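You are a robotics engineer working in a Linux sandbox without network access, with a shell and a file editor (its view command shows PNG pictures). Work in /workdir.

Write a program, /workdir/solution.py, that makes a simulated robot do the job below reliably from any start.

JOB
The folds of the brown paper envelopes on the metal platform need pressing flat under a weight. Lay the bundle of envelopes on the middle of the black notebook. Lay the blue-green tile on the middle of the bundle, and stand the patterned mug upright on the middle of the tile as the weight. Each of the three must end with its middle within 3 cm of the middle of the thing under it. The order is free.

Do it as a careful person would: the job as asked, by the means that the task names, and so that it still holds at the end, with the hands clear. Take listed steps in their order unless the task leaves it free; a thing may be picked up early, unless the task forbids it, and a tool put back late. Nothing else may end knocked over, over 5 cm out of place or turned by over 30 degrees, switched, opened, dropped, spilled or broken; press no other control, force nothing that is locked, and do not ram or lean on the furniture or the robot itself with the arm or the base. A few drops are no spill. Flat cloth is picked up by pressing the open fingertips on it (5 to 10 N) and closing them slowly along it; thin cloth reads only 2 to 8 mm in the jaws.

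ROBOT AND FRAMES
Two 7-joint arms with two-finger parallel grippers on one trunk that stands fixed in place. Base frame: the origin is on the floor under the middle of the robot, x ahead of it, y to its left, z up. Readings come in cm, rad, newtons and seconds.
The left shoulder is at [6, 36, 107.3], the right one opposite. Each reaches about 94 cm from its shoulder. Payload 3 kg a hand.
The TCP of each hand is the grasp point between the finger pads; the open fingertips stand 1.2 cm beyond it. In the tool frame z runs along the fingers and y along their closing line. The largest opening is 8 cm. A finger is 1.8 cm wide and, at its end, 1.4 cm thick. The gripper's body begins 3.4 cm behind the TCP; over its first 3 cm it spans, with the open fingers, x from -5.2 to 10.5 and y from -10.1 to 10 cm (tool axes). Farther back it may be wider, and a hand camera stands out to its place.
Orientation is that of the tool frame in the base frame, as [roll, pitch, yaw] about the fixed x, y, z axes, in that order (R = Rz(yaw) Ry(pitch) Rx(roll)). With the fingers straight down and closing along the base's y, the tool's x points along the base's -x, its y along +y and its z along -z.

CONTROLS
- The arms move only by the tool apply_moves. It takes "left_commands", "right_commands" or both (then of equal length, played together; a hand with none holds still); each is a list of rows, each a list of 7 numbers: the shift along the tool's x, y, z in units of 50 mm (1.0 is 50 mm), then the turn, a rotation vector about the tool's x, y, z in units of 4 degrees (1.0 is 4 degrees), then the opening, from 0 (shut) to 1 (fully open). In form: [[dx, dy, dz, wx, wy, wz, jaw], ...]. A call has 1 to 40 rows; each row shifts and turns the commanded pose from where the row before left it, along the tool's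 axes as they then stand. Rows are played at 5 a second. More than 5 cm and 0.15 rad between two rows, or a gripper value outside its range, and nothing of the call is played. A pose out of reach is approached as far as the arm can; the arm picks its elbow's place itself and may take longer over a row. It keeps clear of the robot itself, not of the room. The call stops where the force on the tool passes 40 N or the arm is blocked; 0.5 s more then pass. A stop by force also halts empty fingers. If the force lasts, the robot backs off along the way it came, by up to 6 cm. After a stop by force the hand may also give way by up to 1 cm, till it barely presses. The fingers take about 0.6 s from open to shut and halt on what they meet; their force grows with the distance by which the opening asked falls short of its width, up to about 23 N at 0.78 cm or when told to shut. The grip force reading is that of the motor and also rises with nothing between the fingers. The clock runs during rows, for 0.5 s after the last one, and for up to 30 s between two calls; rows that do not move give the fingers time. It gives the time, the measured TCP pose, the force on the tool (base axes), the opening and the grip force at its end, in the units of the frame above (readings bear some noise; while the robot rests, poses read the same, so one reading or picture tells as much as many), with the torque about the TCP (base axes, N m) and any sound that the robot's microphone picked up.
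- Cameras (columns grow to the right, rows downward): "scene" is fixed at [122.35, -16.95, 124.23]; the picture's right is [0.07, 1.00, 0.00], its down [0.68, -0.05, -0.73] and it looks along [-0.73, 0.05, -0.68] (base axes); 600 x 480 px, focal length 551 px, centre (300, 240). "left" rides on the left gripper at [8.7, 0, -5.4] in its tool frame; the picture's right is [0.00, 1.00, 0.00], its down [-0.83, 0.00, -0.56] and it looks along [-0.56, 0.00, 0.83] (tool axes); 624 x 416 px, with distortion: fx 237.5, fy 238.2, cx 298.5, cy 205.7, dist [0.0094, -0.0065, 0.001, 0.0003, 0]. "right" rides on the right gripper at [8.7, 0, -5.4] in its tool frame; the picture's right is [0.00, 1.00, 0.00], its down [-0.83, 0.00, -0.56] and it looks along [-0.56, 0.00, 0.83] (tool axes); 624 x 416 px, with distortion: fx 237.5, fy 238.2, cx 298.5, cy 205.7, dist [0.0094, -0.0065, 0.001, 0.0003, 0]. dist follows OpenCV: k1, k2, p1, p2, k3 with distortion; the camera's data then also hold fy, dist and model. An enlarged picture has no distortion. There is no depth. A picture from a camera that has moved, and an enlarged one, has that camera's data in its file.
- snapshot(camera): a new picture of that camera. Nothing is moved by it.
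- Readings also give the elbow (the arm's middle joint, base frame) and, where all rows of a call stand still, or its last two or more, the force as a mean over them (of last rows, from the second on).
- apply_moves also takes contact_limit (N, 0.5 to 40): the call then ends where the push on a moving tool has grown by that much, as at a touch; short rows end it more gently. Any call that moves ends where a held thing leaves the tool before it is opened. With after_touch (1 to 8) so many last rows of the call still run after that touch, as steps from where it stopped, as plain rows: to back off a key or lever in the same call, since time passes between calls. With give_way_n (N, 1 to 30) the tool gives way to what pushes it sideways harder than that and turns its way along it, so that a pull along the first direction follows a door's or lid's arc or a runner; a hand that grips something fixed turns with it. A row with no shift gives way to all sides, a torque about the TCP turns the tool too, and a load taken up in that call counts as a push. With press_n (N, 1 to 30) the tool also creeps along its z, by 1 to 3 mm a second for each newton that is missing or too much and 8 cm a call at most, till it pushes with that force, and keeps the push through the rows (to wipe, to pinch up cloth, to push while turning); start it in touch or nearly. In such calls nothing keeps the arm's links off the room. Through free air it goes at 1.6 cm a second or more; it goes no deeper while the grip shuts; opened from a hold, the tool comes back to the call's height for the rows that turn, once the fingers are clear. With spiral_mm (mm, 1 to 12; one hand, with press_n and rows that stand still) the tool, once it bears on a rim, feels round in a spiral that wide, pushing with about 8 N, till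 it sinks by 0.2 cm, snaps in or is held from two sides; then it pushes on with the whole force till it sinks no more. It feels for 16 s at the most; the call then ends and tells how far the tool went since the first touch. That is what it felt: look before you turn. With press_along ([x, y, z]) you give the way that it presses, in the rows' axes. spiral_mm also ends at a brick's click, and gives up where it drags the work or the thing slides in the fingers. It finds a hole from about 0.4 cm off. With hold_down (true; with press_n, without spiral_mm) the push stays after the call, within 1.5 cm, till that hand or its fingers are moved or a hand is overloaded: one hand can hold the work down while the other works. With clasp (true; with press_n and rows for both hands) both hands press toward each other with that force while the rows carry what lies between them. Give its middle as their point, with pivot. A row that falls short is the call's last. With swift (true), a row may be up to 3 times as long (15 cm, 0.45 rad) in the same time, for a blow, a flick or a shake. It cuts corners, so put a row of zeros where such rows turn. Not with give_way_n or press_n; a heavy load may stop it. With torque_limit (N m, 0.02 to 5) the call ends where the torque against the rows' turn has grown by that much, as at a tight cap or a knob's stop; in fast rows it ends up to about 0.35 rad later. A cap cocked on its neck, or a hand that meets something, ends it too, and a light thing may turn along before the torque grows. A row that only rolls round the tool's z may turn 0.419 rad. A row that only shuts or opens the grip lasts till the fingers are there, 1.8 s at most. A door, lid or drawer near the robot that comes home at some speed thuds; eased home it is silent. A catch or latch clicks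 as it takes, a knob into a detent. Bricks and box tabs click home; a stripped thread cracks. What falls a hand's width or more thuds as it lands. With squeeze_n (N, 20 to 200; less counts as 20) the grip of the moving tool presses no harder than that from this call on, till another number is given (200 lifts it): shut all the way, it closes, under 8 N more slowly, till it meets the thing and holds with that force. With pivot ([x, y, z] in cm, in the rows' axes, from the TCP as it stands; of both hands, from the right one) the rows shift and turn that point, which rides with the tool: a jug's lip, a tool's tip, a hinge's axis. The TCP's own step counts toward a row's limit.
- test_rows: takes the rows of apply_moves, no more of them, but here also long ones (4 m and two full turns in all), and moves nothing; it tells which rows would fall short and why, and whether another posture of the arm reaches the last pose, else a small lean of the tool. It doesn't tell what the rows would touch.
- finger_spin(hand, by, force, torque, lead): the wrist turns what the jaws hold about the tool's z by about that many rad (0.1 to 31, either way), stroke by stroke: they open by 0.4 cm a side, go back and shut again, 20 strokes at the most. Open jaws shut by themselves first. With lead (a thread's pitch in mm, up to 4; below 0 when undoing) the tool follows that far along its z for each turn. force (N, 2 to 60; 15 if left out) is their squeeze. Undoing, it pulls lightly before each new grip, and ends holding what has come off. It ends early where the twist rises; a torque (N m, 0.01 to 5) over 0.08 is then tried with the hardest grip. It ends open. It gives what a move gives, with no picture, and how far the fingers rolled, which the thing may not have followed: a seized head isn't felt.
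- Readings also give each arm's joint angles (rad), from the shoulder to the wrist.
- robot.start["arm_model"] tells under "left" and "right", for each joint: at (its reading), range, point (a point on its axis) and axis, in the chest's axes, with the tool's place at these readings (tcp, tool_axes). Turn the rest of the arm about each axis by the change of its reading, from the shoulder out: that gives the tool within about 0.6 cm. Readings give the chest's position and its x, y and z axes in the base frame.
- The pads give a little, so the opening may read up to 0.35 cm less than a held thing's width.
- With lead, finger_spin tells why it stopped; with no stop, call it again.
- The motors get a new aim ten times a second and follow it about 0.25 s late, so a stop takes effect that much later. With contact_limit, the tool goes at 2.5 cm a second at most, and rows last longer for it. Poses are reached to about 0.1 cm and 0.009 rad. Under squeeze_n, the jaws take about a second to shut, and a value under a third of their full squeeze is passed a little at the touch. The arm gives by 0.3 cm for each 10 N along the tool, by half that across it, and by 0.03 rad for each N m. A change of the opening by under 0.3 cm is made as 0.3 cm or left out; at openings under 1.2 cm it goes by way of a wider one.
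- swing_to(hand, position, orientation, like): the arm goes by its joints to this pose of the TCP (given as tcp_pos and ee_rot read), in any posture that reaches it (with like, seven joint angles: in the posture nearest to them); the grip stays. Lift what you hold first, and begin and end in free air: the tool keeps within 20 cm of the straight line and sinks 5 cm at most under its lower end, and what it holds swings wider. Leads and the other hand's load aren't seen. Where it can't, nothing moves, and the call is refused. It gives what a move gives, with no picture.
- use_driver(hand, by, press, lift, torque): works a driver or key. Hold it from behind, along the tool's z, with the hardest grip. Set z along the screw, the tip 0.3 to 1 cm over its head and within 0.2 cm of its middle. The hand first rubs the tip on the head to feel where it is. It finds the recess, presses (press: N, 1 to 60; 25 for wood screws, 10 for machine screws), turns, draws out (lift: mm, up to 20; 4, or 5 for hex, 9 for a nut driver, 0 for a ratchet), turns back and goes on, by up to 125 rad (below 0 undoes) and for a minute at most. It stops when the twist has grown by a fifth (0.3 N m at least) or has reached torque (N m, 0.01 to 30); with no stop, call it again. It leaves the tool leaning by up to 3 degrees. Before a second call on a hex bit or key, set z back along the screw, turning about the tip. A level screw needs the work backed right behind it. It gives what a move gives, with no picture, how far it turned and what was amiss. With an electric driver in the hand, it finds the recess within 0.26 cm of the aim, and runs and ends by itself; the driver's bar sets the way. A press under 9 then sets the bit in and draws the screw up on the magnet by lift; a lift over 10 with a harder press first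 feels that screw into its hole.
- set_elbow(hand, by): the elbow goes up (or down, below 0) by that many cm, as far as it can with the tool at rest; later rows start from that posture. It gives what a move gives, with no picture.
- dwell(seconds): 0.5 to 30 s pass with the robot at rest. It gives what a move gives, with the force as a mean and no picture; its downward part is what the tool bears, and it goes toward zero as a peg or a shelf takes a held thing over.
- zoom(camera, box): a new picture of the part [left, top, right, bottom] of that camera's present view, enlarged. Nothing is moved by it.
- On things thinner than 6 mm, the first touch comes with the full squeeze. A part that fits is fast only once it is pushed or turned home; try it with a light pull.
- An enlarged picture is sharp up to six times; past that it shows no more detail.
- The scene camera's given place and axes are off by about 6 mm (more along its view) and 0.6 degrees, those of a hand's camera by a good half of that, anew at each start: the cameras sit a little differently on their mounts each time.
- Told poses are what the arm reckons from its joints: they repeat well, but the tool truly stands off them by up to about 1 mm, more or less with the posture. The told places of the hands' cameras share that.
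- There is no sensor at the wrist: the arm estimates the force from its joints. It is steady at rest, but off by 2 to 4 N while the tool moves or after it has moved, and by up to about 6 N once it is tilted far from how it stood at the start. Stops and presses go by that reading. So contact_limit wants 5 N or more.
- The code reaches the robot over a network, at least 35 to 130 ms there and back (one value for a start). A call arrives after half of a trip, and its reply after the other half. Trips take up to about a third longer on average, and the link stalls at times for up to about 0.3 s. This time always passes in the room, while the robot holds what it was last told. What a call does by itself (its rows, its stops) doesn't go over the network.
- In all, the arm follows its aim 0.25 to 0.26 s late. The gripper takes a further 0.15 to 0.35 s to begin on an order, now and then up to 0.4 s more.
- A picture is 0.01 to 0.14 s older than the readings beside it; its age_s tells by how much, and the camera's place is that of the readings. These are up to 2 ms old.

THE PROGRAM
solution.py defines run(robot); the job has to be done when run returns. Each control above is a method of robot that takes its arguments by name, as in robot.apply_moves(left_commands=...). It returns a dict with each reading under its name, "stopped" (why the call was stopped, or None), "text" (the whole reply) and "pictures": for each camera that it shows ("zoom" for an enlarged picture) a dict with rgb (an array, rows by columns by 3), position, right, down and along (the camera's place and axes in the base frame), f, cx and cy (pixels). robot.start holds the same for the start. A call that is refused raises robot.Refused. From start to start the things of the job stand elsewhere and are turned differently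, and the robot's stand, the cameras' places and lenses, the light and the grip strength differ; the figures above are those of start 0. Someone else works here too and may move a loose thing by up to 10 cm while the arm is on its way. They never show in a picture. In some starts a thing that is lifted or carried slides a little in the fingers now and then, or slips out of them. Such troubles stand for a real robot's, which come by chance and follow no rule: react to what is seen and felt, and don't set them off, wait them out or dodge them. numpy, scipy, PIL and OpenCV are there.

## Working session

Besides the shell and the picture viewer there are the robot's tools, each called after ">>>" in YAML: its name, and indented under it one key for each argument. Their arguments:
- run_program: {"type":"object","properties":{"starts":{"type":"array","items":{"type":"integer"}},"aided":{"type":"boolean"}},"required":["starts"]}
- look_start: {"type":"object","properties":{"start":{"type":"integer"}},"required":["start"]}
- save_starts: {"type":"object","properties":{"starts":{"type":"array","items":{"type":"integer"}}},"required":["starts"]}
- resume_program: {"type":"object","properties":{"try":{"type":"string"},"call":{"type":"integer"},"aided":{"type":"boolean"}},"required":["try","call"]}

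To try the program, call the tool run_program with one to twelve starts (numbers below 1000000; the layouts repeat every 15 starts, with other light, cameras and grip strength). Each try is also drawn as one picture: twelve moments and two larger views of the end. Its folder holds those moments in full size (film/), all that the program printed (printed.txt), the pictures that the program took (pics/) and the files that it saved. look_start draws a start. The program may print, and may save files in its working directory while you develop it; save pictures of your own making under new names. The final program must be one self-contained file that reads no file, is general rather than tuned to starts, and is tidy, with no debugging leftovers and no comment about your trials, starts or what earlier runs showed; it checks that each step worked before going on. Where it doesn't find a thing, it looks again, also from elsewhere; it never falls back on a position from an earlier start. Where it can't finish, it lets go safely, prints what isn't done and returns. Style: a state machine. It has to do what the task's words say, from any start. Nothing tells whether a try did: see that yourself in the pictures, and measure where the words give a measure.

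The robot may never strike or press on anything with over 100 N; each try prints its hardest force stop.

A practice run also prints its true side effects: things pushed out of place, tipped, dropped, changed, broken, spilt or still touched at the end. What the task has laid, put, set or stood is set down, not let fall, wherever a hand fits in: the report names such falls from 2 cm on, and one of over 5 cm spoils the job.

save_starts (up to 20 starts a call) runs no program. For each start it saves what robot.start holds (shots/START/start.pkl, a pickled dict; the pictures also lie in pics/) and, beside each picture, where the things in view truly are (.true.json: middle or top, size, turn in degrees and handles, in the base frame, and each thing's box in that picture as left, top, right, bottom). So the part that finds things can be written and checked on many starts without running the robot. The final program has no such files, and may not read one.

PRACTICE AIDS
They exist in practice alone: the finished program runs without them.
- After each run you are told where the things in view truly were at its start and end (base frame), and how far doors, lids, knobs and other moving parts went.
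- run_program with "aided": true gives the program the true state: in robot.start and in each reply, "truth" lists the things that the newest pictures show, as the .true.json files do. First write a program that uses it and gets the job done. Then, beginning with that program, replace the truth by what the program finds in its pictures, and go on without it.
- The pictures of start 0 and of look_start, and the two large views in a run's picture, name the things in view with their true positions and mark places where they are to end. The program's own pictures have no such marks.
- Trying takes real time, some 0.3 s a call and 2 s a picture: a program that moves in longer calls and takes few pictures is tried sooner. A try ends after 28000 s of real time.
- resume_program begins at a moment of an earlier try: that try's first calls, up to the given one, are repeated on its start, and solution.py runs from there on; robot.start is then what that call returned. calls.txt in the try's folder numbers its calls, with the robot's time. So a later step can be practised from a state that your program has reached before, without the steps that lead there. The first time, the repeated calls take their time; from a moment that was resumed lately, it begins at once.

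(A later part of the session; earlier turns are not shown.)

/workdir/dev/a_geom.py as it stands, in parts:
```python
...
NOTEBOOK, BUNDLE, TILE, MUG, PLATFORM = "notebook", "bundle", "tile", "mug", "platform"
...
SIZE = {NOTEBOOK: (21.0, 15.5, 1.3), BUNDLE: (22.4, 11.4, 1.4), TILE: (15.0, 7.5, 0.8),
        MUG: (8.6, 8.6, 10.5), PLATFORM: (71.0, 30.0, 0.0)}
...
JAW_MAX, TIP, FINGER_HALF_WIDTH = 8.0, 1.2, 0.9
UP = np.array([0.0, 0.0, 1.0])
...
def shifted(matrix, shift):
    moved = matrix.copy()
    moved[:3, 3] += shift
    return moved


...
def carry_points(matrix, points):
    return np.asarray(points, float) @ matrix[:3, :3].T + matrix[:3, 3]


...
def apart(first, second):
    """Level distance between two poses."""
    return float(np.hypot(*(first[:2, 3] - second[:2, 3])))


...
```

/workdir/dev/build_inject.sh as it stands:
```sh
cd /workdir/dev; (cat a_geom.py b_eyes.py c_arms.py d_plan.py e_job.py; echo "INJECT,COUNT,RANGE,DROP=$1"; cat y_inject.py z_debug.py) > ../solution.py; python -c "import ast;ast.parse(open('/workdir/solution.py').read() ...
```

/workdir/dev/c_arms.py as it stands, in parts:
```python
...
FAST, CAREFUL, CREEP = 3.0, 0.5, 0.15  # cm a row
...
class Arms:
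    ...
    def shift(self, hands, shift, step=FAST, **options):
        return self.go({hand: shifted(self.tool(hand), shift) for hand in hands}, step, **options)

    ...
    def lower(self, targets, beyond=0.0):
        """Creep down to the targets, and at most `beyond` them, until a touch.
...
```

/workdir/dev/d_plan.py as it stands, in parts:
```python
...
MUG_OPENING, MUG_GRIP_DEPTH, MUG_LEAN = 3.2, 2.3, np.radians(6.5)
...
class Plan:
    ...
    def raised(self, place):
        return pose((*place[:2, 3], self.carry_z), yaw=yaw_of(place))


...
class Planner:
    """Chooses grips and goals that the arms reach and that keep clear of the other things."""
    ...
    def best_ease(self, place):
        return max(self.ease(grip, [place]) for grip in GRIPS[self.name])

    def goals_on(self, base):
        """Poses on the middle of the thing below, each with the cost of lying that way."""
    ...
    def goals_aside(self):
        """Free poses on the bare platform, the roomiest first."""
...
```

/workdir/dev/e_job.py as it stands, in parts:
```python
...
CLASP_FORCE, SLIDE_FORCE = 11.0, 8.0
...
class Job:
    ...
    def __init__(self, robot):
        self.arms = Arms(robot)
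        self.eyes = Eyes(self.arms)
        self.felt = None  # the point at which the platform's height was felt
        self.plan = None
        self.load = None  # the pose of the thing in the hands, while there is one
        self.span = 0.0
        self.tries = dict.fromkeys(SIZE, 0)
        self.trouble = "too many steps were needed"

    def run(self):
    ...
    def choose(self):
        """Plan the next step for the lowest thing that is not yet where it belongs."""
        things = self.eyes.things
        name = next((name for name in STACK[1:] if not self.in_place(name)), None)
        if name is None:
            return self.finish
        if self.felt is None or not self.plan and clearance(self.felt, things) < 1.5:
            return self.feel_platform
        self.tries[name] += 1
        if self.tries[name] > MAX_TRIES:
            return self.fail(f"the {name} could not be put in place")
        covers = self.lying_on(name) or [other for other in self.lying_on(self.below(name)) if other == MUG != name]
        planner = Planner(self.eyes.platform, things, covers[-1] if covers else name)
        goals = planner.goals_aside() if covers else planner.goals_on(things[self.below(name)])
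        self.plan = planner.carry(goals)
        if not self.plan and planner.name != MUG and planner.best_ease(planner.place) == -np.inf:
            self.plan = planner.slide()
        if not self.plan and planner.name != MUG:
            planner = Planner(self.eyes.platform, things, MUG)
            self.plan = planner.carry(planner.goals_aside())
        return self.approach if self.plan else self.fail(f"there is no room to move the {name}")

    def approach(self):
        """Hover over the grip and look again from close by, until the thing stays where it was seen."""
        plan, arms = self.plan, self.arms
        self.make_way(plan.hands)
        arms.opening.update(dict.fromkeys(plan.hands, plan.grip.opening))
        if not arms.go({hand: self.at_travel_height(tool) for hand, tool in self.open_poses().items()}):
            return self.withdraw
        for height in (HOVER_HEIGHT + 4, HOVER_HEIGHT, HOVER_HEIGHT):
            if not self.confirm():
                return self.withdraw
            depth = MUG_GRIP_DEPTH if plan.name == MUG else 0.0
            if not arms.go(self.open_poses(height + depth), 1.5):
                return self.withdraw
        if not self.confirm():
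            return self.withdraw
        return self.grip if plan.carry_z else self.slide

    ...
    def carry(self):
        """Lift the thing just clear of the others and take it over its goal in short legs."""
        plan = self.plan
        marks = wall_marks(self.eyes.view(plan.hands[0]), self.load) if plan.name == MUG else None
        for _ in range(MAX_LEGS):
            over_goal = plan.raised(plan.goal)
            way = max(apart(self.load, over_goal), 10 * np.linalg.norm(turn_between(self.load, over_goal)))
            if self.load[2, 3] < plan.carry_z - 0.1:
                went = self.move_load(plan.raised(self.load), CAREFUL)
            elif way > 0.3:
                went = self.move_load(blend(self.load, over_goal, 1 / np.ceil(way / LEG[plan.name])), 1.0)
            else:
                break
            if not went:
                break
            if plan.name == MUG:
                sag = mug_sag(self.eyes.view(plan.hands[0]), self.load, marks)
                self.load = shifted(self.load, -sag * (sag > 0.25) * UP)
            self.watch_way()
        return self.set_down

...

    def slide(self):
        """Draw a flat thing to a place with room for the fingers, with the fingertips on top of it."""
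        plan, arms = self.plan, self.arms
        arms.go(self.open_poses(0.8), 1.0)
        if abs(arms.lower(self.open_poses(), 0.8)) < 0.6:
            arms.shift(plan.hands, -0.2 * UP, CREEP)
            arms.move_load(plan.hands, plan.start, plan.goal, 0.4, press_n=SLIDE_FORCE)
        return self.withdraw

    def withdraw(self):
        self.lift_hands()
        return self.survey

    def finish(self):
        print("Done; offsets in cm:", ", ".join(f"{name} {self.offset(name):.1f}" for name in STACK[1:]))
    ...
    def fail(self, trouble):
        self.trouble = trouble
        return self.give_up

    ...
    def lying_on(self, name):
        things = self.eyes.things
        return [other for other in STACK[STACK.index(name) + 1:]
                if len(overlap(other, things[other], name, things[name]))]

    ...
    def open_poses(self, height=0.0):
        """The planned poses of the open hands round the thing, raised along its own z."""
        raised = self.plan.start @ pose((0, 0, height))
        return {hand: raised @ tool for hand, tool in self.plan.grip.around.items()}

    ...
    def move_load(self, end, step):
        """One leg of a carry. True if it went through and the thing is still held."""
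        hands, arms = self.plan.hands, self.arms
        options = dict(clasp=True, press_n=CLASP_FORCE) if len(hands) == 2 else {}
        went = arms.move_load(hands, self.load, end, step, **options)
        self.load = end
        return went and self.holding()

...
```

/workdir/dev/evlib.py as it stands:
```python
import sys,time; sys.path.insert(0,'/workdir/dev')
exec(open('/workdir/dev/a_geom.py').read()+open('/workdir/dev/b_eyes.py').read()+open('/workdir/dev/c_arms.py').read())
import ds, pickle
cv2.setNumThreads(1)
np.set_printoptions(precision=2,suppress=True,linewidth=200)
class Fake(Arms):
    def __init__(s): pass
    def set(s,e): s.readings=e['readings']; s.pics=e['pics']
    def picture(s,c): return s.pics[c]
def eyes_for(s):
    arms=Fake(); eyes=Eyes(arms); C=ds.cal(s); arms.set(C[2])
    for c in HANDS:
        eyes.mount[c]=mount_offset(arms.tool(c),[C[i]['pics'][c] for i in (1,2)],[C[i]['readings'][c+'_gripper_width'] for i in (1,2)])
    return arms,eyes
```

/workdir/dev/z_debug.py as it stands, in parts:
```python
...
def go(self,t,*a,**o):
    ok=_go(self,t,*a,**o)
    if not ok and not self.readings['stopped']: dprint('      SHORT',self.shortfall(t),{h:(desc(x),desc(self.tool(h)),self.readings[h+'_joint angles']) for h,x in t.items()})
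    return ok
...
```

```bash
cd /workdir/dev; cat b_eyes.py; cat plan1.py replay.py pics.py
```

```text
# ---------------------------------------------------------------- seeing

MOVED = 1.8  # a thing that is seen farther than this from its last place has been moved
NEAR_SLACK, FAR_SLACK = 2.5, 5.0  # how far a flat thing's colour can mislead from low down, and from afar
TIPPINGS = ((0, 0), (0, 1.2), (0, -1.2), (1.2, 0), (-1.2, 0))
RIM_RADIUS = 4.05
BEARINGS = np.radians(np.arange(0, 360, 5))
BALL = np.vstack([circle(np.cos(a), np.sin(a), 12) for a in np.radians([-90, -60, -30, 0, 30, 60, 90])])
HANDLE_LINE = np.array([[4.6, 0, 8.6], [6.6, 0, 8.6], [7.5, 0, 7.8], [7.65, 0, 6.0], [7.55, 0, 3.8], [6.7, 0, 2.9],
                        [4.6, 0, 2.1]])
HANDLE_PIECES = np.array([(HANDLE_LINE[i:i + 2, None] + 0.52 * BALL).reshape(-1, 3) for i in range(len(HANDLE_LINE) - 1)])
MUG_BODY = np.vstack([circle(MUG_RADIUS - 0.5, 0.0), circle(MUG_RADIUS, SIZE[MUG][2])])
MUG_WALL = np.array([circle(np.interp(z, (0, SIZE[MUG][2]), (MUG_FOOT_RADIUS + 0.2, MUG_RADIUS)), z, 180)
                     for z in np.arange(2.0, SIZE[MUG][2] + 0.6, 0.08)])
WRIST = lattice(np.linspace(-7, 7, 4), np.linspace(-7, 7, 4), (-10, -17, -24, -31))
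PAD_BACK, PAD_END, BLUR = -0.53, 1.03, 0.07
COLOURED = {NOTEBOOK: (0.8, 1.2), BUNDLE: (0.2, 1.2), TILE: (0.8, 0.8)}  # the heights between which a thing shows its colour


class View:
    """A picture of a hand's camera, and where the points of the base frame lie in it."""

    def __init__(self, picture, offset=0.0):
        self.picture = picture
        self.position = picture["position"] + offset
        self.axes = np.array([picture["right"], picture["down"], picture["along"]])
        self.colour = np.log(cv2.GaussianBlur(picture["rgb"].astype(np.float32), (0, 0), 0.7) + 4)
        self.free = np.ones(self.colour.shape[:2], np.float32)  # 0 where something is in the way
        self.likeness = {}

    def pixels(self, points):
        own = (points - self.position) @ self.axes.T
        x, y = np.moveaxis(own[..., :2] / np.maximum(own[..., 2:], 0.01), -1, 0)
        k1, k2, p1, p2, k3 = self.picture["dist"]
        square = np.minimum(x * x + y * y, 4.0)
        gain = 1 + square * (k1 + square * (k2 + square * k3))
        x, y = x * gain + 2 * p1 * x * y + p2 * (square + 2 * x * x), y * gain + 2 * p2 * x * y + p1 * (square + 2 * y * y)
        return np.stack([self.picture["cx"] + self.picture["f"] * x, self.picture["cy"] + self.picture["fy"] * y], -1) - 0.5

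    def sample(self, image, points):
        """The image's values at a 2-D array of points, and which of them are in plain sight."""
        pixels = self.pixels(points).clip(-9, 9999).astype(np.float32)
        return (cv2.remap(image, pixels, None, cv2.INTER_LINEAR, borderMode=cv2.BORDER_REPLICATE),
                cv2.remap(self.free, pixels, None, cv2.INTER_LINEAR) > 0.99)

    def distance(self, points):
        return np.linalg.norm(points - self.position, axis=-1)

    def steep(self, points):
        """Which points are seen from high enough to tell where on a level surface they lie."""
        return self.position[2] - points[..., 2] > 0.33 * self.distance(points)

    def hide(self, points, margin):
        """Leave out what lies behind the hull of these points, and a margin in pixels round it."""
        points = points[(points - self.position) @ self.axes[2] > 1.0]
        if len(points):
            hull = cv2.convexHull(self.pixels(points).round().astype(np.int32))
            cv2.fillConvexPoly(self.free, hull, 0)
            cv2.polylines(self.free, [hull], True, 0, 2 * margin)

    def platform_colour(self, platform):
        colours, seen = self.sample(self.colour, plane(platform, *SIZE[PLATFORM][:2], 0.5))
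        colours = colours[seen]
        return np.median(colours[colours[:, 1] >= np.percentile(colours[:, 1], 70)], 0)

    def rate_colours(self, reference):
        """Rate each pixel from -1 to 1 for each flat thing, by its colour beside that of the platform."""
        red, green, blue = np.moveaxis(self.colour - reference, -1, 0)
        greenness = (green - red - 0.2) / 0.2
        ratings = {TILE: greenness, BUNDLE: (red - blue + 0.2 * np.maximum(green, -0.4) - 0.14) / 0.13,
                   NOTEBOOK: np.minimum((blue - red - 0.22 * green - 0.24) / 0.14, -1.5 * greenness)}
        self.likeness = {name: rating.clip(-1, 1) for name, rating in ratings.items()}


def plane(frame, length, width, cell):
    """A grid of points round a frame's origin; its columns run along x and its rows along y."""
    xs, ys = (cell * np.arange(-int(side / 2 / cell), int(side / 2 / cell) + 1) for side in (length, width))
    return carry_points(frame, np.stack(np.broadcast_arrays(xs[None], ys[:, None], 0.0), -1))


def unit(vectors):
    return vectors / np.linalg.norm(vectors, axis=-1, keepdims=True)


def along_line(line, spacing):
    """Points spread along a line of straight pieces, and the line's direction at each."""
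    points, directions = [], []
    for start, end in zip(line, line[1:]):
        count = int(np.linalg.norm(end - start) / spacing) + 1
        points.append(start + np.outer((np.arange(count) + 0.5) / count, end - start))
        directions.append(np.tile(unit(end - start), (count, 1)))
    return np.vstack(points), np.vstack(directions)


def grain(image, floor):
    """Each pixel's edge as a complex number: twice the gradient's angle, and a strength that nears 1 over `floor`."""
    gradient = np.atleast_3d(cv2.Sobel(image, -1, 1, 0) + 1j * cv2.Sobel(image, -1, 0, 1)) / 8
    return (gradient ** 2).sum(-1) / ((np.abs(gradient) ** 2).sum(-1) + floor ** 2)


def correlate(image, kernel):
    return cv2.filter2D(image.astype(np.float32), -1, kernel.astype(np.float32), borderType=cv2.BORDER_CONSTANT)


def rectangle_kernel(name, turn, cell):
    length, width, _ = SIZE[name]
    points = plane(pose(yaw=-turn), *[np.hypot(length, width) + cell] * 2, cell)
    return np.clip(0.5 - box_distance(points, length / 2, width / 2) / cell, 0, 1) * cell ** 2


def peak(scores, grid):
    index = np.unravel_index(scores.argmax(), scores.shape)
    return scores[index], grid[index]


def find_edges(view, image, points, directions, reach):
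    """Where the image drops on the way out across an outline that runs counter-clockwise as it is seen.

    Returns the points that have a clear edge within reach, the ways out, the offsets along them and weights.
    """
    outward = unit(np.cross(directions, view.position - points))
    offsets = np.linspace(-1.25 * reach, 1.25 * reach, 61)
    profiles, seen = view.sample(image, points[:, None] + offsets[:, None] * outward[:, None])
    step = np.r_[np.ones(6), 0, -np.ones(6)] / 6
    drops = ndimage.correlate1d(profiles, step, mode="nearest") * ndimage.minimum_filter1d(seen, 13, mode="constant")
    # Of several drops, the outline's is the one with the most of the thing before it and the least after it.
    filled = np.cumsum(profiles * seen, 1) / 12
    best = (drops + np.where(drops > 0, filled - filled.max(1, keepdims=True), -np.inf)).argmax(1)
    clear = drops[np.arange(len(best)), best] > 0.6
    return points[clear], outward[clear], offsets[best[clear]], (20 / view.distance(points[clear])) ** 4


def fit_edges(edges, middle, stiffness, tolerance):
    """The shift, and the turn about the upright through `middle`, that take an outline onto its edges."""
    points, outward, offsets, weights = (np.concatenate(part) for part in zip(*edges))
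    rows = np.column_stack([outward, np.cross(points - middle, outward)[:, 2]])
    motion, trust = np.zeros(4), weights
    for _ in range(6):
        motion = np.linalg.solve(rows.T * trust @ rows + np.diag(stiffness), rows.T * trust @ offsets)
        trust = weights / (1 + ((rows @ motion - offsets) / tolerance) ** 2)
    return motion[:3], motion[3]


def mount_offset(tool, pictures, openings):
    """How far a hand's camera sits off its told place, in the tool's axes.

    What differs between two pictures with different openings are the fingers, whose places are known.
    """
    first, second = (View(picture) for picture in pictures)
    change = first.colour - second.colour
    fingers = np.minimum(np.linalg.norm(change - np.median(change, (0, 1)), axis=-1) / 0.3 - 1, 1).astype(np.float32)
    outlines = []
    for opening, side in itertools.product(openings, (1, -1)):
        front, inner = FINGER_HALF_WIDTH, opening / 2 - BLUR
        line = np.array([[front, inner + 1.0, PAD_END], [front, inner, PAD_END], [-front, inner, PAD_END],
                         [-front, inner, PAD_BACK], [-front, inner + 0.6, PAD_BACK]]) * [1, side, 1]
        outlines.append(along_line(carry_points(tool, line[::side]), 0.1))
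    points, directions = (np.vstack(part) for part in zip(*outlines))
    offset = np.zeros(3)
    for reach in (0.9, 0.5, 0.3, 0.2):
        edges = find_edges(View(pictures[0], offset), fingers, points, directions, reach)
        offset -= fit_edges([edges], tool[:3, 3], (1, 1, 1, 1e9), reach / 5)[0]
    return offset @ tool[:3, :3]


def level_of_best_match(views, frame):
    """The height at which the two cameras' pictures agree over the largest area."""
    greys = [cv2.GaussianBlur(view.colour[..., 1], (0, 0), 1.3) for view in views]
    grid = plane(frame, 90, 110, 0.5)

    def area(z):
        (first, seen_first), (second, seen_second) = (view.sample(grey, grid + z * UP) for view, grey in zip(views, greys))
        first, second = (image - cv2.GaussianBlur(image, (0, 0), 4) for image in (first, second))
        match = cv2.GaussianBlur(2 * first * second, (0, 0), 3) / cv2.GaussianBlur(first ** 2 + second ** 2 + 1e-3, (0, 0), 3)
        return np.sum(np.maximum(match - 0.5, 0) * seen_first * seen_second)

    return max(np.arange(35.0, 80.0, 0.5), key=area)


def search_platform(views):
    """The pose of the platform's top, known by the ribs along it, or None."""
    frame, cell = pose((55, 0, 0)), 0.25
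    grid = plane(shifted(frame, level_of_best_match(views, frame) * UP), 110, 130, cell)
    ribs = []
    for view in views:
        colours, seen = view.sample(view.colour, grid)
        ribs.append(ndimage.gaussian_filter(grain(colours, 0.04) * seen, 3)[::4, ::4])
    best = (0.0, None, None)
    for yaw in np.radians(np.arange(-180, 0, 1.5)):
        across = np.max([(-rib * np.exp(-2j * yaw)).real for rib in ribs], 0)
        score, middle = peak(correlate(np.maximum(across - 0.3, 0), rectangle_kernel(PLATFORM, yaw, 4 * cell)), grid[::4, ::4])
        if score > best[0]:
            best = (score, middle, yaw)
    DEBUG['platform'] = best[0]
    return pose(best[1], yaw=best[2]) if best[0] > 100 else None


def wall_marks(view, place):
    """The level edges on the side of the mug that faces the camera, unrolled and scaled to a length of one."""
    wall = carry_points(place, MUG_WALL)
    facing = np.sum(unit(MUG_WALL[..., :2]) * unit(local_points(place, view.position)[:2] - MUG_WALL[..., :2]), -1) > 0.45
    colours, seen = view.sample(view.colour, wall)
    marks = np.tanh(np.gradient(cv2.GaussianBlur(colours[..., 1], (0, 0), 1.5), axis=0) / 0.04) * seen * facing
    return marks / (np.linalg.norm(marks) + 1e-6)


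def mug_sag(view, place, marks):
    """How far the mug hangs below this place, by the marks that it showed when it was gripped."""
    sags = np.arange(-0.3, 3.0, 0.1)
    matches = np.array([np.sum(wall_marks(view, shifted(place, -sag * UP)) * marks) for sag in sags])
    DEBUG['sag'] = (sags[matches.argmax()], matches.max(), matches[np.abs(sags - sags[matches.argmax()]) > 0.45].max())
    return sags[matches.argmax()] if matches.max() > 0.25 else 0.0


class Eyes:
    """Finds the platform and the things on it with the hands' cameras."""

    def __init__(self, arms):
        self.arms = arms
        self.mount = {hand: np.zeros(3) for hand in HANDS}
        self.platform = None
        self.references = []  # the platform's colour in each camera
        self.things = {}
        self.weight_at = dict.fromkeys(STACK, (0, 0))  # which way each thing was seen to tip
        self.votes = {}  # for each place from which the mug was seen, the scores of its handle's bearings

    def calibrate(self):
        openings, pictures = [], []
        for opening in (1.5, JAW_MAX):
            self.arms.set_jaws(HANDS, opening)
            self.arms.hold_still(HANDS, 2)
            openings.append({hand: self.arms.width(hand) for hand in HANDS})
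            pictures.append({hand: self.arms.picture(hand) for hand in HANDS})
        for hand in HANDS:
            self.mount[hand] = mount_offset(self.arms.tool(hand), [each[hand] for each in pictures],
                                            [each[hand] for each in openings])

    def view(self, hand):
        """A new picture of a hand's camera, with both hands left out."""
        view = View(self.arms.picture(hand), self.arms.tool(hand)[:3, :3] @ self.mount[hand])
        for other in HANDS:
            parts = [finger_points(self.arms.width(other), side) for side in (1, -1)] + [GRIPPER_BODY]
            for part in parts + ([GRIPPER_CAMERA, WRIST] if other != hand else []):
                view.hide(carry_points(self.arms.tool(other), part), 5)
        return view

    def views(self):
        return [self.view(hand) for hand in HANDS]

    def find_platform(self):
        views = self.views()
        self.platform = search_platform(views)
        if self.platform is not None:
            self.references = [view.platform_colour(self.platform) for view in views]
        return self.platform is not None

    def look(self, closely=(), roughly=(), slack=0.0):
        """Measure some things closely and check that others have stayed. Returns the names of those seen.

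        They are taken from the top one down, as each may hide the next.
        """
        views, seen = self.views(), set()
        for view, reference in zip(views, self.references):
            view.rate_colours(reference)
        for name in reversed(STACK):
            if name in (*closely, *roughly):
                close = name in closely
                place = self.find_mug(views, close) if name == MUG else self.find_flat(name, views, close, slack)
                if place is not None:
                    self.things[name] = place
                    seen.add(name)
            for view in views:
                for part in self.solids(name):
                    view.hide(part, 1)
        for name in STACK:
            if name in seen:
                place = self.things[name]
                self.things[name] = self.resting(name, place[:3, 3], yaw_of(place), self.weight_at[name])
        return seen

    def expect(self, name, place):
        """Take note that the hands have brought a thing to a place."""
        self.things[name] = place
        if name == MUG:
            self.votes = {"hand": 2.0 * np.exp(-(wrap(BEARINGS - yaw_of(place)) / 0.25) ** 2)}

    def correct_level(self, rise):
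        self.platform = shifted(self.platform, rise * UP)
        self.things = {name: shifted(place, rise * UP) for name, place in self.things.items()}

    def handle_known(self):
        votes = sum(self.votes.values())
        rivals = np.abs(wrap(BEARINGS - BEARINGS[votes.argmax()])) > 0.5
        return votes.max() - votes[rivals].max() > 1.3

    def resting(self, name, position, yaw, weight_at=(0, 0)):
        return at_rest(name, *position[:2], yaw, self.things, self.platform[2, 3], weight_at)

    def solids(self, name):
        if name not in self.things:
            return []
        if name == MUG:
            parts = [MUG_BODY, *HANDLE_PIECES]
        else:
            parts = [np.vstack([body_points(name), body_points(name) + SIZE[name][2] * UP])]
        return [carry_points(self.things[name], part) for part in parts]

    def search_grid(self, z, cell, margin):
        """A level grid over the platform and a margin round it, and each point's distance outside the platform."""
        length, width, _ = SIZE[PLATFORM]
        grid = plane(self.platform, length + 2 * margin, width + 2 * margin, cell)
        outside = box_distance(local_points(self.platform, grid), length / 2, width / 2)
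        return grid + (z - self.platform[2, 3]) * UP, outside

    def find_flat(self, name, views, closely, slack):
        z = self.things[name][2, 3] if name in self.things else self.platform[2, 3]
        for _ in range(2):
            place = self.search_flat(name, views, z + SIZE[name][2], slack if closely else FAR_SLACK)
            if place is None or abs(place[2, 3] - z) < 0.5:
                break
            z = place[2, 3]
        if place is None or (place is self.things.get(name) and not closely):
            return place
        fits, tilts = [], []
        for weight_at in TIPPINGS:
            start = self.resting(name, place[:3, 3], yaw_of(place), weight_at)
            if all(start[:3, 2] @ tilt < np.cos(0.05) for tilt in tilts):
                tilts.append(start[:3, 2])
                fits.append(self.fit_flat(name, start, views, weight_at))
        DEBUG['fits' + name] = [(round(f[0], 2), round(np.degrees(np.arccos(min(1, f[1][2, 2]))))) for f in fits]
        _, place, self.weight_at[name] = max(fits, key=lambda fit: fit[0])
        return place

    def fit_flat(self, name, place, views, weight_at):
        """Draw a flat thing's outline onto its edges. Returns how much of it fits, the pose and `weight_at`."""
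        for reach in (1.2, 0.7, 0.4):
            edges = self.flat_edges(name, place, views, reach)
            shift, turn = fit_edges(edges, place[:3, 3], (0.05, 0.05, 1e9, 2), reach / 4)
            place = self.resting(name, place[:3, 3] + shift, yaw_of(place) + turn, weight_at)
        fit = sum(np.sum(np.sqrt(weights) / (1 + (offsets / 0.15) ** 2))
                  for _, _, offsets, weights in self.flat_edges(name, place, views, 0.5))
        return fit, place, weight_at

    def search_flat(self, name, views, z, slack, cell=0.4):
        """The place at which a flat thing covers the most of its colour, or None if too little of that shows."""
        grid, outside = self.search_grid(z, cell, 9)
        evidence, seen = np.full(outside.shape, -1.0), np.zeros(outside.shape, bool)
        for view in views:
            likeness, shown = view.sample(view.likeness[name], grid)
            shown &= view.steep(grid)
            evidence, seen = np.where(shown, np.maximum(evidence, likeness), evidence), seen | shown
        evidence *= seen
        evidence = np.minimum(evidence, np.where(outside < 1, 1, 0.1))
        matches = [(*peak(correlate(evidence, rectangle_kernel(name, turn, cell)) * (outside < 0), grid), turn)
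                   for turn in np.radians(np.arange(0, 180, 5))]
        _, middle, turn = max(matches, key=lambda match: match[0])
        length, width, _ = SIZE[name]

        def cover(place):
            """The share of the thing's area that each cell of the grid has, if the thing lies there."""
            inside = np.clip(0.5 - box_distance(local_points(place, grid), length / 2, width / 2) / cell, 0, 1)
            return inside * cell ** 2 / (length * width)

        best, before = pose(middle, yaw=yaw_of(self.platform) + turn), self.things.get(name)
        new = cover(best)
        clear = np.sum(evidence * new) > max(0.1, 0.4 * np.sum(seen * new))
        if before is not None:
            # A thing that was moved shows where it was not before, and no longer where it was.
            old = cover(before)
            gained, left = np.sum(evidence * np.maximum(new - old, 0)), np.sum(evidence * np.maximum(old - new, 0))
            DEBUG[name] = np.array([np.sum(evidence * new), np.sum(seen * new), np.sum(evidence * old), np.sum(seen * old), gained, left, apart(best, before)])
            if not clear or gained - max(left, 5 * left) < 0.05 or apart(best, before) < slack:
                return before if np.sum(evidence * old) > max(0.03, 0.2 * np.sum(seen * old)) else None
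            best = best @ pose(yaw=np.pi * (best[:3, 0] @ before[:3, 0] < 0))
        return self.resting(name, middle, yaw_of(best)) if clear else None

    @staticmethod
    def flat_edges(name, place, views, reach):
        low, high = COLOURED[name]
        top = carry_points(place, corners(name, high, 0.1))
        points, directions = along_line(np.vstack([top, top[0]]), 0.4)
        edges = []
        for view in views:
            side_shows = np.sum(np.cross(directions, place[:3, 2]) * (view.position - points), 1) > 0
            outline = points - np.outer(side_shows, (high - low) * place[:3, 2])
            found, outward, offsets, weights = find_edges(view, view.likeness[name], outline, directions, reach)
            edges.append((found, outward, offsets, weights * view.steep(found)))
        return edges

    def find_mug(self, views, closely):
        """The mug's pose from the nearest view that shows its rim, or None."""
        before, found = self.things.get(MUG), []
        for view in views:
            _, middle = max((self.search_rim(view, self.platform[2, 3] + rise) for rise in (0, 1.2, 2.4, 3.5)),
                            key=lambda match: match[0])
            score, middle = self.search_rim(view, self.resting(MUG, middle, 0.0)[2, 3])
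            place, distance = self.resting(MUG, middle, 0.0), view.distance(middle)
            stayed = before is not None and apart(before, place) < max(MOVED, 0.05 * distance)
            DEBUG.setdefault('rim', []).append((score, middle, distance))
            if score > (0.45 if stayed else 0.6) and distance < 55:
                found.append((distance, view, place, stayed))
        if not found:
            return None
        _, _, nearest, stayed = min(found, key=lambda match: match[0])
        if stayed and not closely:
            return before
        if not stayed:
            self.votes = {}
        for _, view, place, _ in found:
            if apart(place, nearest) < MOVED:
                self.votes[tuple((view.position / 8).round())] = self.handle_scores(view, place)
        DEBUG['handle'] = sum(self.votes.values())
        return nearest @ pose(yaw=BEARINGS[sum(self.votes.values()).argmax()])

    @staticmethod
    def edges_without_ribs(view, grid, cell):
        """The edges on a grid whose rows run along the platform, less those that run on along a row."""
        colours, seen = view.sample(view.colour, grid)
        edges, seen = grain(colours, 0.025), ndimage.binary_erosion(seen)
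        ribs = ndimage.median_filter(np.minimum(edges.real, 0), (1, int(12 / cell)))
        return (edges - ribs) * seen, seen

    def search_rim(self, view, foot_z, cell=0.2):
        """How well a ring of edges fits the rim of a mug that stands at this height, and where."""
        grid, outside = self.search_grid(foot_z + SIZE[MUG][2], cell, 5)
        colours, seen = view.sample(view.colour, grid)
        edges = grain(colours, 0.025) * ndimage.binary_erosion(seen)
        spots = plane(np.eye(4), 2 * MUG_RADIUS + 1, 2 * MUG_RADIUS + 1, cell)
        ring = np.clip(2 - np.abs(np.hypot(spots[..., 0], spots[..., 1]) - RIM_RADIUS) / cell, 0, 1)
        angle = 2 * np.arctan2(spots[..., 1], spots[..., 0])
        scores = correlate(edges.real, ring * np.cos(angle)) + correlate(edges.imag, ring * np.sin(angle))
        return peak(scores / ring.sum() * (outside < 0), grid)

    def handle_scores(self, view, place, cell=0.15):
        """For each bearing, how well the edges in the picture follow the outline of a handle that points that way."""
        frame = pose(carry_points(place, (0, 0, HANDLE_LINE[0, 2])), yaw=yaw_of(self.platform))
        grid, eye = plane(frame, 30, 30, cell), local_points(frame, view.position)
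        edges, seen = self.edges_without_ribs(view, grid, cell)

        def silhouette(parts):
            mask = np.zeros(seen.shape, np.float32)
            for part in parts:
                own = local_points(frame, part)
                cells = (eye + (own - eye) * eye[2] / (eye[2] - own[:, 2:]))[:, :2] / cell + len(mask) // 2
                cv2.fillConvexPoly(mask, cv2.convexHull(cells.round().astype(np.int32)), 1)
            return mask

        seen &= ndimage.maximum_filter(silhouette([carry_points(place, MUG_BODY)]), 5) == 0
        scores = []
        for bearing in BEARINGS:
            mask = silhouette(carry_points(place @ pose(yaw=bearing), HANDLE_PIECES))
            outline = grain(cv2.GaussianBlur(mask, (0, 0), 0.7), 0.3) * seen
            length = np.abs(outline).sum() * cell
            scores.append(((edges * outline.conj()).real.sum() * cell - 0.1 * length) / np.sqrt(length + 4))
        return np.array(scores)


DEBUG = {}
exec(open('/workdir/dev/replay.py').read().split("if __name__")[0]+open('/workdir/dev/d_plan.py').read())
from multiprocessing import Pool
import os
if not os.path.exists('/workdir/tmp/lay.pkl'):
    pickle.dump([(ds.load(r)[1]['platform'],ds.load(r)[1]['things']) for r in ds.runs()],open('/workdir/tmp/lay.pkl','wb'))
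LAY=pickle.load(open('/workdir/tmp/lay.pkl','rb'))
name=sys.argv[1]
def step(pl,th,name):
    below=STACK[STACK.index(name)-1]
    P=Planner(pl,th,name); p=P.carry(P.goals_on(th[below]))
    if p: return 'carry' + ('-shallow' if p.grip.cost>3 else ''),p
    if P.best_ease(P.place)==-np.inf:
        p=P.slide()
        if p: return 'slide',p
    return 'NONE',None
def one(s):
    rng=np.random.default_rng(s); pl,th0=LAY[s]; out=[]
    th=dict(th0)
    if name==TILE:
        P=Planner(pl,th,BUNDLE); x,y=th[NOTEBOOK][:2,3]; th[BUNDLE]=P.resting(x,y,np.radians(rng.uniform(15,45)))
    g=th[NOTEBOOK][:2,3]; u=unit(th[name][:2,3]-g)
    for d in np.repeat(np.arange(3,20,2.0),2):
        t=dict(th); x,y=g+(d+rng.uniform(-1,1))*u+rng.normal(0,1.5,2)
        t[name]=Planner(pl,th,name).resting(x,y,np.radians(rng.uniform(10,50))); tilt=np.degrees(np.arccos(min(1,t[name][2,2])))
        t0=time.time(); k,p=step(pl,t,name)
        if k=="slide": t[name]=Planner(pl,th,name).resting(*p.goal[:2,3],yaw_of(p.goal)); k+='>'+step(pl,t,name)[0]
        out.append((s,d,round(tilt),k,time.time()-t0))
    return out
if __name__=='__main__':
    with Pool(2) as p: out=sum(p.map(one,range(15),1),[])
    import collections
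    for d in np.arange(3,20,2.0): print(d,collections.Counter((o[3],'tilted' if o[2]>1 else '') for o in out if o[1]==d).most_common())
    print([o[:4] for o in out if 'NONE' in o[3]],max(o[4] for o in out))
# replay.py run look name : redo a logged look and draw it
exec(open('/workdir/dev/evlib.py').read())
import glob
def restore(e):
    arms=Fake(); arms.set(e); eyes=Eyes(arms); p=e['pre']
    eyes.things=dict(p['things']); eyes.votes=dict(p['votes']); eyes.platform=p['platform']; eyes.mount=p['mount']; eyes.references=p['references']
    return arms,eyes
def desc(T): return '(%.1f %.1f %.1f y%.0f)'%(*T[:3,3],np.degrees(yaw_of(T)))
if __name__=='__main__':
  rows=[]
  for a in sys.argv[1:]:
    r,i,n=a.split(','); n={'n':NOTEBOOK,'b':BUNDLE,'t':TILE}[n]
    e=ds.load(glob.glob('/workdir/runs/'+r)[0])[int(i)]
    arms,eyes=restore(e); before=dict(eyes.things); DEBUG.clear(); views=eyes.views(); seen=eyes.look(e['closely'],e.get('roughly',e['names']),e.get('slack',0))
    print(a,seen,desc(eyes.things[n]),DEBUG.get(n))
    ims=[]
    for v,ref in zip(views,eyes.references):
        v.rate_colours(ref)
        for o in STACK[STACK.index(n)+1:]:
            for p in eyes.solids(o): v.hide(p,1)
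        im=v.picture['rgb'].copy(); lk=((v.likeness[n]+1)*127).astype('u1')[...,None].repeat(3,2); lk[v.free==0]=(60,60,140)
        for T,col in ((before.get(n),(255,0,0)),(eyes.things[n],(0,255,0))):
            if T is None: continue
            P=carry_points(T,body_points(n)+SIZE[n][2]*UP); P=P[(P-v.position)@v.axes[2]>1]
            for p in v.pixels(P):
                for m in (im,lk): cv2.circle(m,tuple(p.round().astype(int).tolist()),1,col,-1)
        ims+=[im,lk]
    rows.append(cv2.resize(np.hstack(ims),None,fx=0.75,fy=0.75,interpolation=cv2.INTER_AREA))
  cv2.imwrite('/workdir/tmp/m1.png',np.vstack(rows)[...,::-1])
import ds,sys,cv2,numpy as np
r=ds.glob.glob('/workdir/runs/'+sys.argv[1])[0]; L=ds.load(r); ims=[]
for a in sys.argv[2:]:
    im=L[int(a[:-1])]['pics']['left' if a[-1]=='l' else 'right']['rgb'].copy(); cv2.putText(im,a,(3,18),0,0.7,(255,255,0),2); ims.append(im)
while len(ims)%3: ims.append(ims[0]*0)
cv2.imwrite('/workdir/tmp/m1.png',np.vstack([np.hstack(ims[i:i+3]) for i in range(0,len(ims),3)])[...,::-1])
```

View /workdir/start0/pics/000_scene.png

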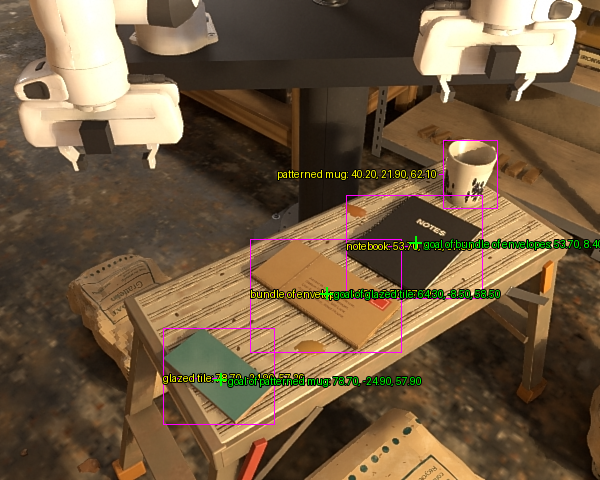

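```bash
cd /workdir/dev; python - <<'E'
s=open('e_job.py').read()
old=s[s.index('    def slide(self):'):s.index('    def withdraw(self):')]
new='''    def slide(self):
        """Draw a flat thing to a place with room for the fingers, with the fingertips on top of it."""
        plan, arms = self.plan, self.arms
        self.misses = 0
        (hand, tool), = self.open_poses().items()
        arms.go({hand: shifted(tool, 1.0 * UP)}, 1.0)
        # An end that overhangs tips down to the platform under the fingertips.
        depth = carry_points(tool, TIP * UP)[2] - self.eyes.platform[2, 3] - SIZE[plan.name][2] / 2
        if arms.lower({hand: tool}, depth) < 0.8 and arms.readings["stopped"]:
            arms.shift([hand], -0.2 * UP, CREEP)
            arms.move_load([hand], plan.raised(plan.start), plan.raised(plan.goal), 0.4, press_n=SLIDE_FORCE)
        return self.withdraw

'''
s=s.replace(old,new)
old=s[s.index('        covers = self.lying_on(name) or'):s.index('    def approach(self):')]
new='''        self.plan = self.next_move(name)
        return self.approach if self.plan else self.fail(f"there is no room to move the {name}")

'''
s=s.replace(old,new)
s=s.replace('''    @staticmethod
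    def overview(ahead, aside):''','''    def next_move(self, name):
        """A plan that puts a thing in place, or first clears the way for that; None if there is none."""
        things, below = self.eyes.things, self.below(name)
        covers = self.lying_on(name) or [other for other in self.lying_on(below) if other == MUG != name]
        planner = Planner(self.eyes.platform, things, covers[-1] if covers else name)
        plan = planner.carry(planner.goals_aside() if covers else planner.goals_on(things[below]))
        if planner.name == MUG:
            return plan
        if self.misses >= 2 or planner.best_ease(planner.place) == -np.inf:
            plan = planner.slide() or plan
        if plan is None:
            mug = Planner(self.eyes.platform, things, MUG)
            plan = mug.carry([spot for spot in mug.goals_aside() if apart(spot[0], mug.place) > 5.0])
        return plan

    @staticmethod
    def overview(ahead, aside):''')
s=s.replace('''        self.tries = dict.fromkeys(SIZE, 0)
''','''        self.tries = dict.fromkeys(SIZE, 0)
        self.misses = 0  # grips in a row that did not lift their thing
''')
s=s.replace('''        plan, arms = self.plan, self.arms
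        free = TIP + MUG_GRIP_DEPTH''','''        plan, arms = self.plan, self.arms
        self.misses += 1
        free = TIP + MUG_GRIP_DEPTH''')
s=s.replace('''            if not went:
                break
''','''            if not went:
                break
            self.misses = 0
''')
open('e_job.py','w').write(s)
E
sh build_inject.sh "TILE,3,(5,14),True"
```

```text
(no output)
```

>>> run_program:
  starts: [0,4,6,7,9,13]
  aided: true

```text
start 0: the program ran to its end; ended at 381 s after 291 calls; force stops 0; side effects: none; picture: runs/019_start0/film.png
truly, at the start (base frame, cm): bundle of envelopes middle [64.3, -8.5, 57.5], turned 45.0 degrees; notebook middle [53.7, 8.4, 57.5], turned 45.0 degrees; glazed tile middle [78.7, -24.9, 57.2], turned 45.0 degrees; patterned mug middle [40.2, 21.9, 62.1], turned 127.0 degrees
truly, at the end (base frame, cm): bundle of envelopes middle [53.9, 8.2, 58.8], turned 33.0 degrees; notebook middle [53.7, 8.5, 57.5], turned 45.0 degrees; glazed tile middle [53.6, 8.5, 59.9], turned 34.0 degrees; patterned mug middle [53.0, 9.1, 65.6], turned 126.0 degrees
Done; offsets in cm: bundle 0.3, tile 0.4, mug 1.2

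start 4: the program ran to its end; ended at 583 s after 446 calls; force stops 0; side effects: none; picture: runs/019_start4/film.png
truly, at the start (base frame, cm): bundle of envelopes middle [60.2, -8.2, 57.5], turned 45.0 degrees; notebook middle [43.9, 4.2, 57.5], turned -134.0 degrees; glazed tile middle [69.3, -25.5, 57.2], turned 45.0 degrees; patterned mug middle [31.8, 19.2, 62.1], turned 127.0 degrees
truly, at the end (base frame, cm): bundle of envelopes middle [43.8, 4.0, 58.8], turned 25.0 degrees; notebook middle [44.1, 4.0, 57.5], turned -134.0 degrees; glazed tile middle [43.4, 4.0, 59.9], turned 24.0 degrees; patterned mug middle [42.8, 4.5, 65.6], turned 125.0 degrees
Done; offsets in cm: bundle 0.5, tile 0.3, mug 1.0

start 6: the program ran to its end; ended at 406 s after 311 calls; force stops 0; side effects: none; picture: runs/019_start6/film.png
truly, at the start (base frame, cm): bundle of envelopes middle [63.0, -9.4, 57.5], turned 45.0 degrees; notebook middle [49.8, 2.7, 57.5], turned 42.0 degrees; glazed tile middle [75.7, -24.2, 57.2], turned 45.0 degrees; patterned mug middle [34.8, 17.9, 62.1], turned 127.0 degrees
truly, at the end (base frame, cm): bundle of envelopes middle [49.9, 2.6, 58.8], turned 42.0 degrees; notebook middle [49.8, 2.8, 57.5], turned 42.0 degrees; glazed tile middle [49.8, 2.6, 59.9], turned 42.0 degrees; patterned mug middle [49.0, 3.5, 65.6], turned 128.0 degrees
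Done; offsets in cm: bundle 0.4, tile 0.3, mug 1.2

start 7: the program ran to its end; ended at 381 s after 293 calls; force stops 0; side effects: none; picture: runs/019_start7/film.png
truly, at the start (base frame, cm): bundle of envelopes middle [57.7, -9.3, 57.5], turned 45.0 degrees; notebook middle [46.6, 8.5, 57.5], turned 45.0 degrees; glazed tile middle [66.9, -20.3, 57.2], turned 45.0 degrees; patterned mug middle [27.5, 19.0, 62.1], turned 127.0 degrees; hop-up platform middle [51.6, -1.4, 28.4], turned -59.0 degrees
truly, at the end (base frame, cm): bundle of envelopes middle [46.7, 8.7, 58.8], turned 43.0 degrees; notebook middle [46.5, 8.5, 57.5], turned 45.0 degrees; glazed tile middle [46.5, 8.7, 59.9], turned 42.0 degrees; patterned mug middle [46.1, 9.5, 65.6], turned 122.0 degrees
Done; offsets in cm: bundle 0.4, tile 0.1, mug 1.0

start 9: the program ran to its end; ended at 292 s after 241 calls; force stops 1, the hardest at 40 N; side effects: glazed tile was let fall 2 cm into its place; picture: runs/019_start9/film.png
truly, at the start (base frame, cm): bundle of envelopes middle [60.5, -8.2, 57.5], turned 45.0 degrees; notebook middle [44.9, 4.4, 57.5], turned 165.0 degrees; glazed tile middle [70.4, -23.1, 57.2], turned 45.0 degrees; patterned mug middle [29.2, 18.2, 62.1], turned 127.0 degrees
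truly, at the end (base frame, cm): bundle of envelopes middle [43.8, 5.3, 58.8], turned 51.0 degrees; notebook middle [45.1, 4.2, 57.5], turned 166.0 degrees; glazed tile middle [54.0, -2.8, 58.2], turned 51.0 degrees; patterned mug middle [29.2, 18.2, 62.1], turned 127.0 degrees; hop-up platform middle [51.6, -1.4, 28.4], turned -60.0 degrees
Stopped: the tile could not be put in place. Not seen in place: tile, mug.

start 13: the program ran to its end; ended at 351 s after 278 calls; force stops 1, the hardest at 40 N; side effects: none; picture: runs/019_start13/film.png
truly, at the start (base frame, cm): bundle of envelopes middle [58.0, -11.1, 57.5], turned 45.0 degrees; notebook middle [45.3, 16.9, 57.5], turned -60.0 degrees; glazed tile middle [67.0, -23.5, 57.2], turned 45.0 degrees; patterned mug middle [25.8, 23.2, 62.1], turned 127.0 degrees
truly, at the end (base frame, cm): bundle of envelopes middle [45.2, 17.1, 58.8], turned 38.0 degrees; notebook middle [45.5, 16.9, 57.5], turned -60.0 degrees; glazed tile middle [45.1, 17.3, 59.9], turned 39.0 degrees; patterned mug middle [44.6, 18.0, 65.6], turned 131.0 degrees
Done; offsets in cm: bundle 0.3, tile 0.4, mug 1.3
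```

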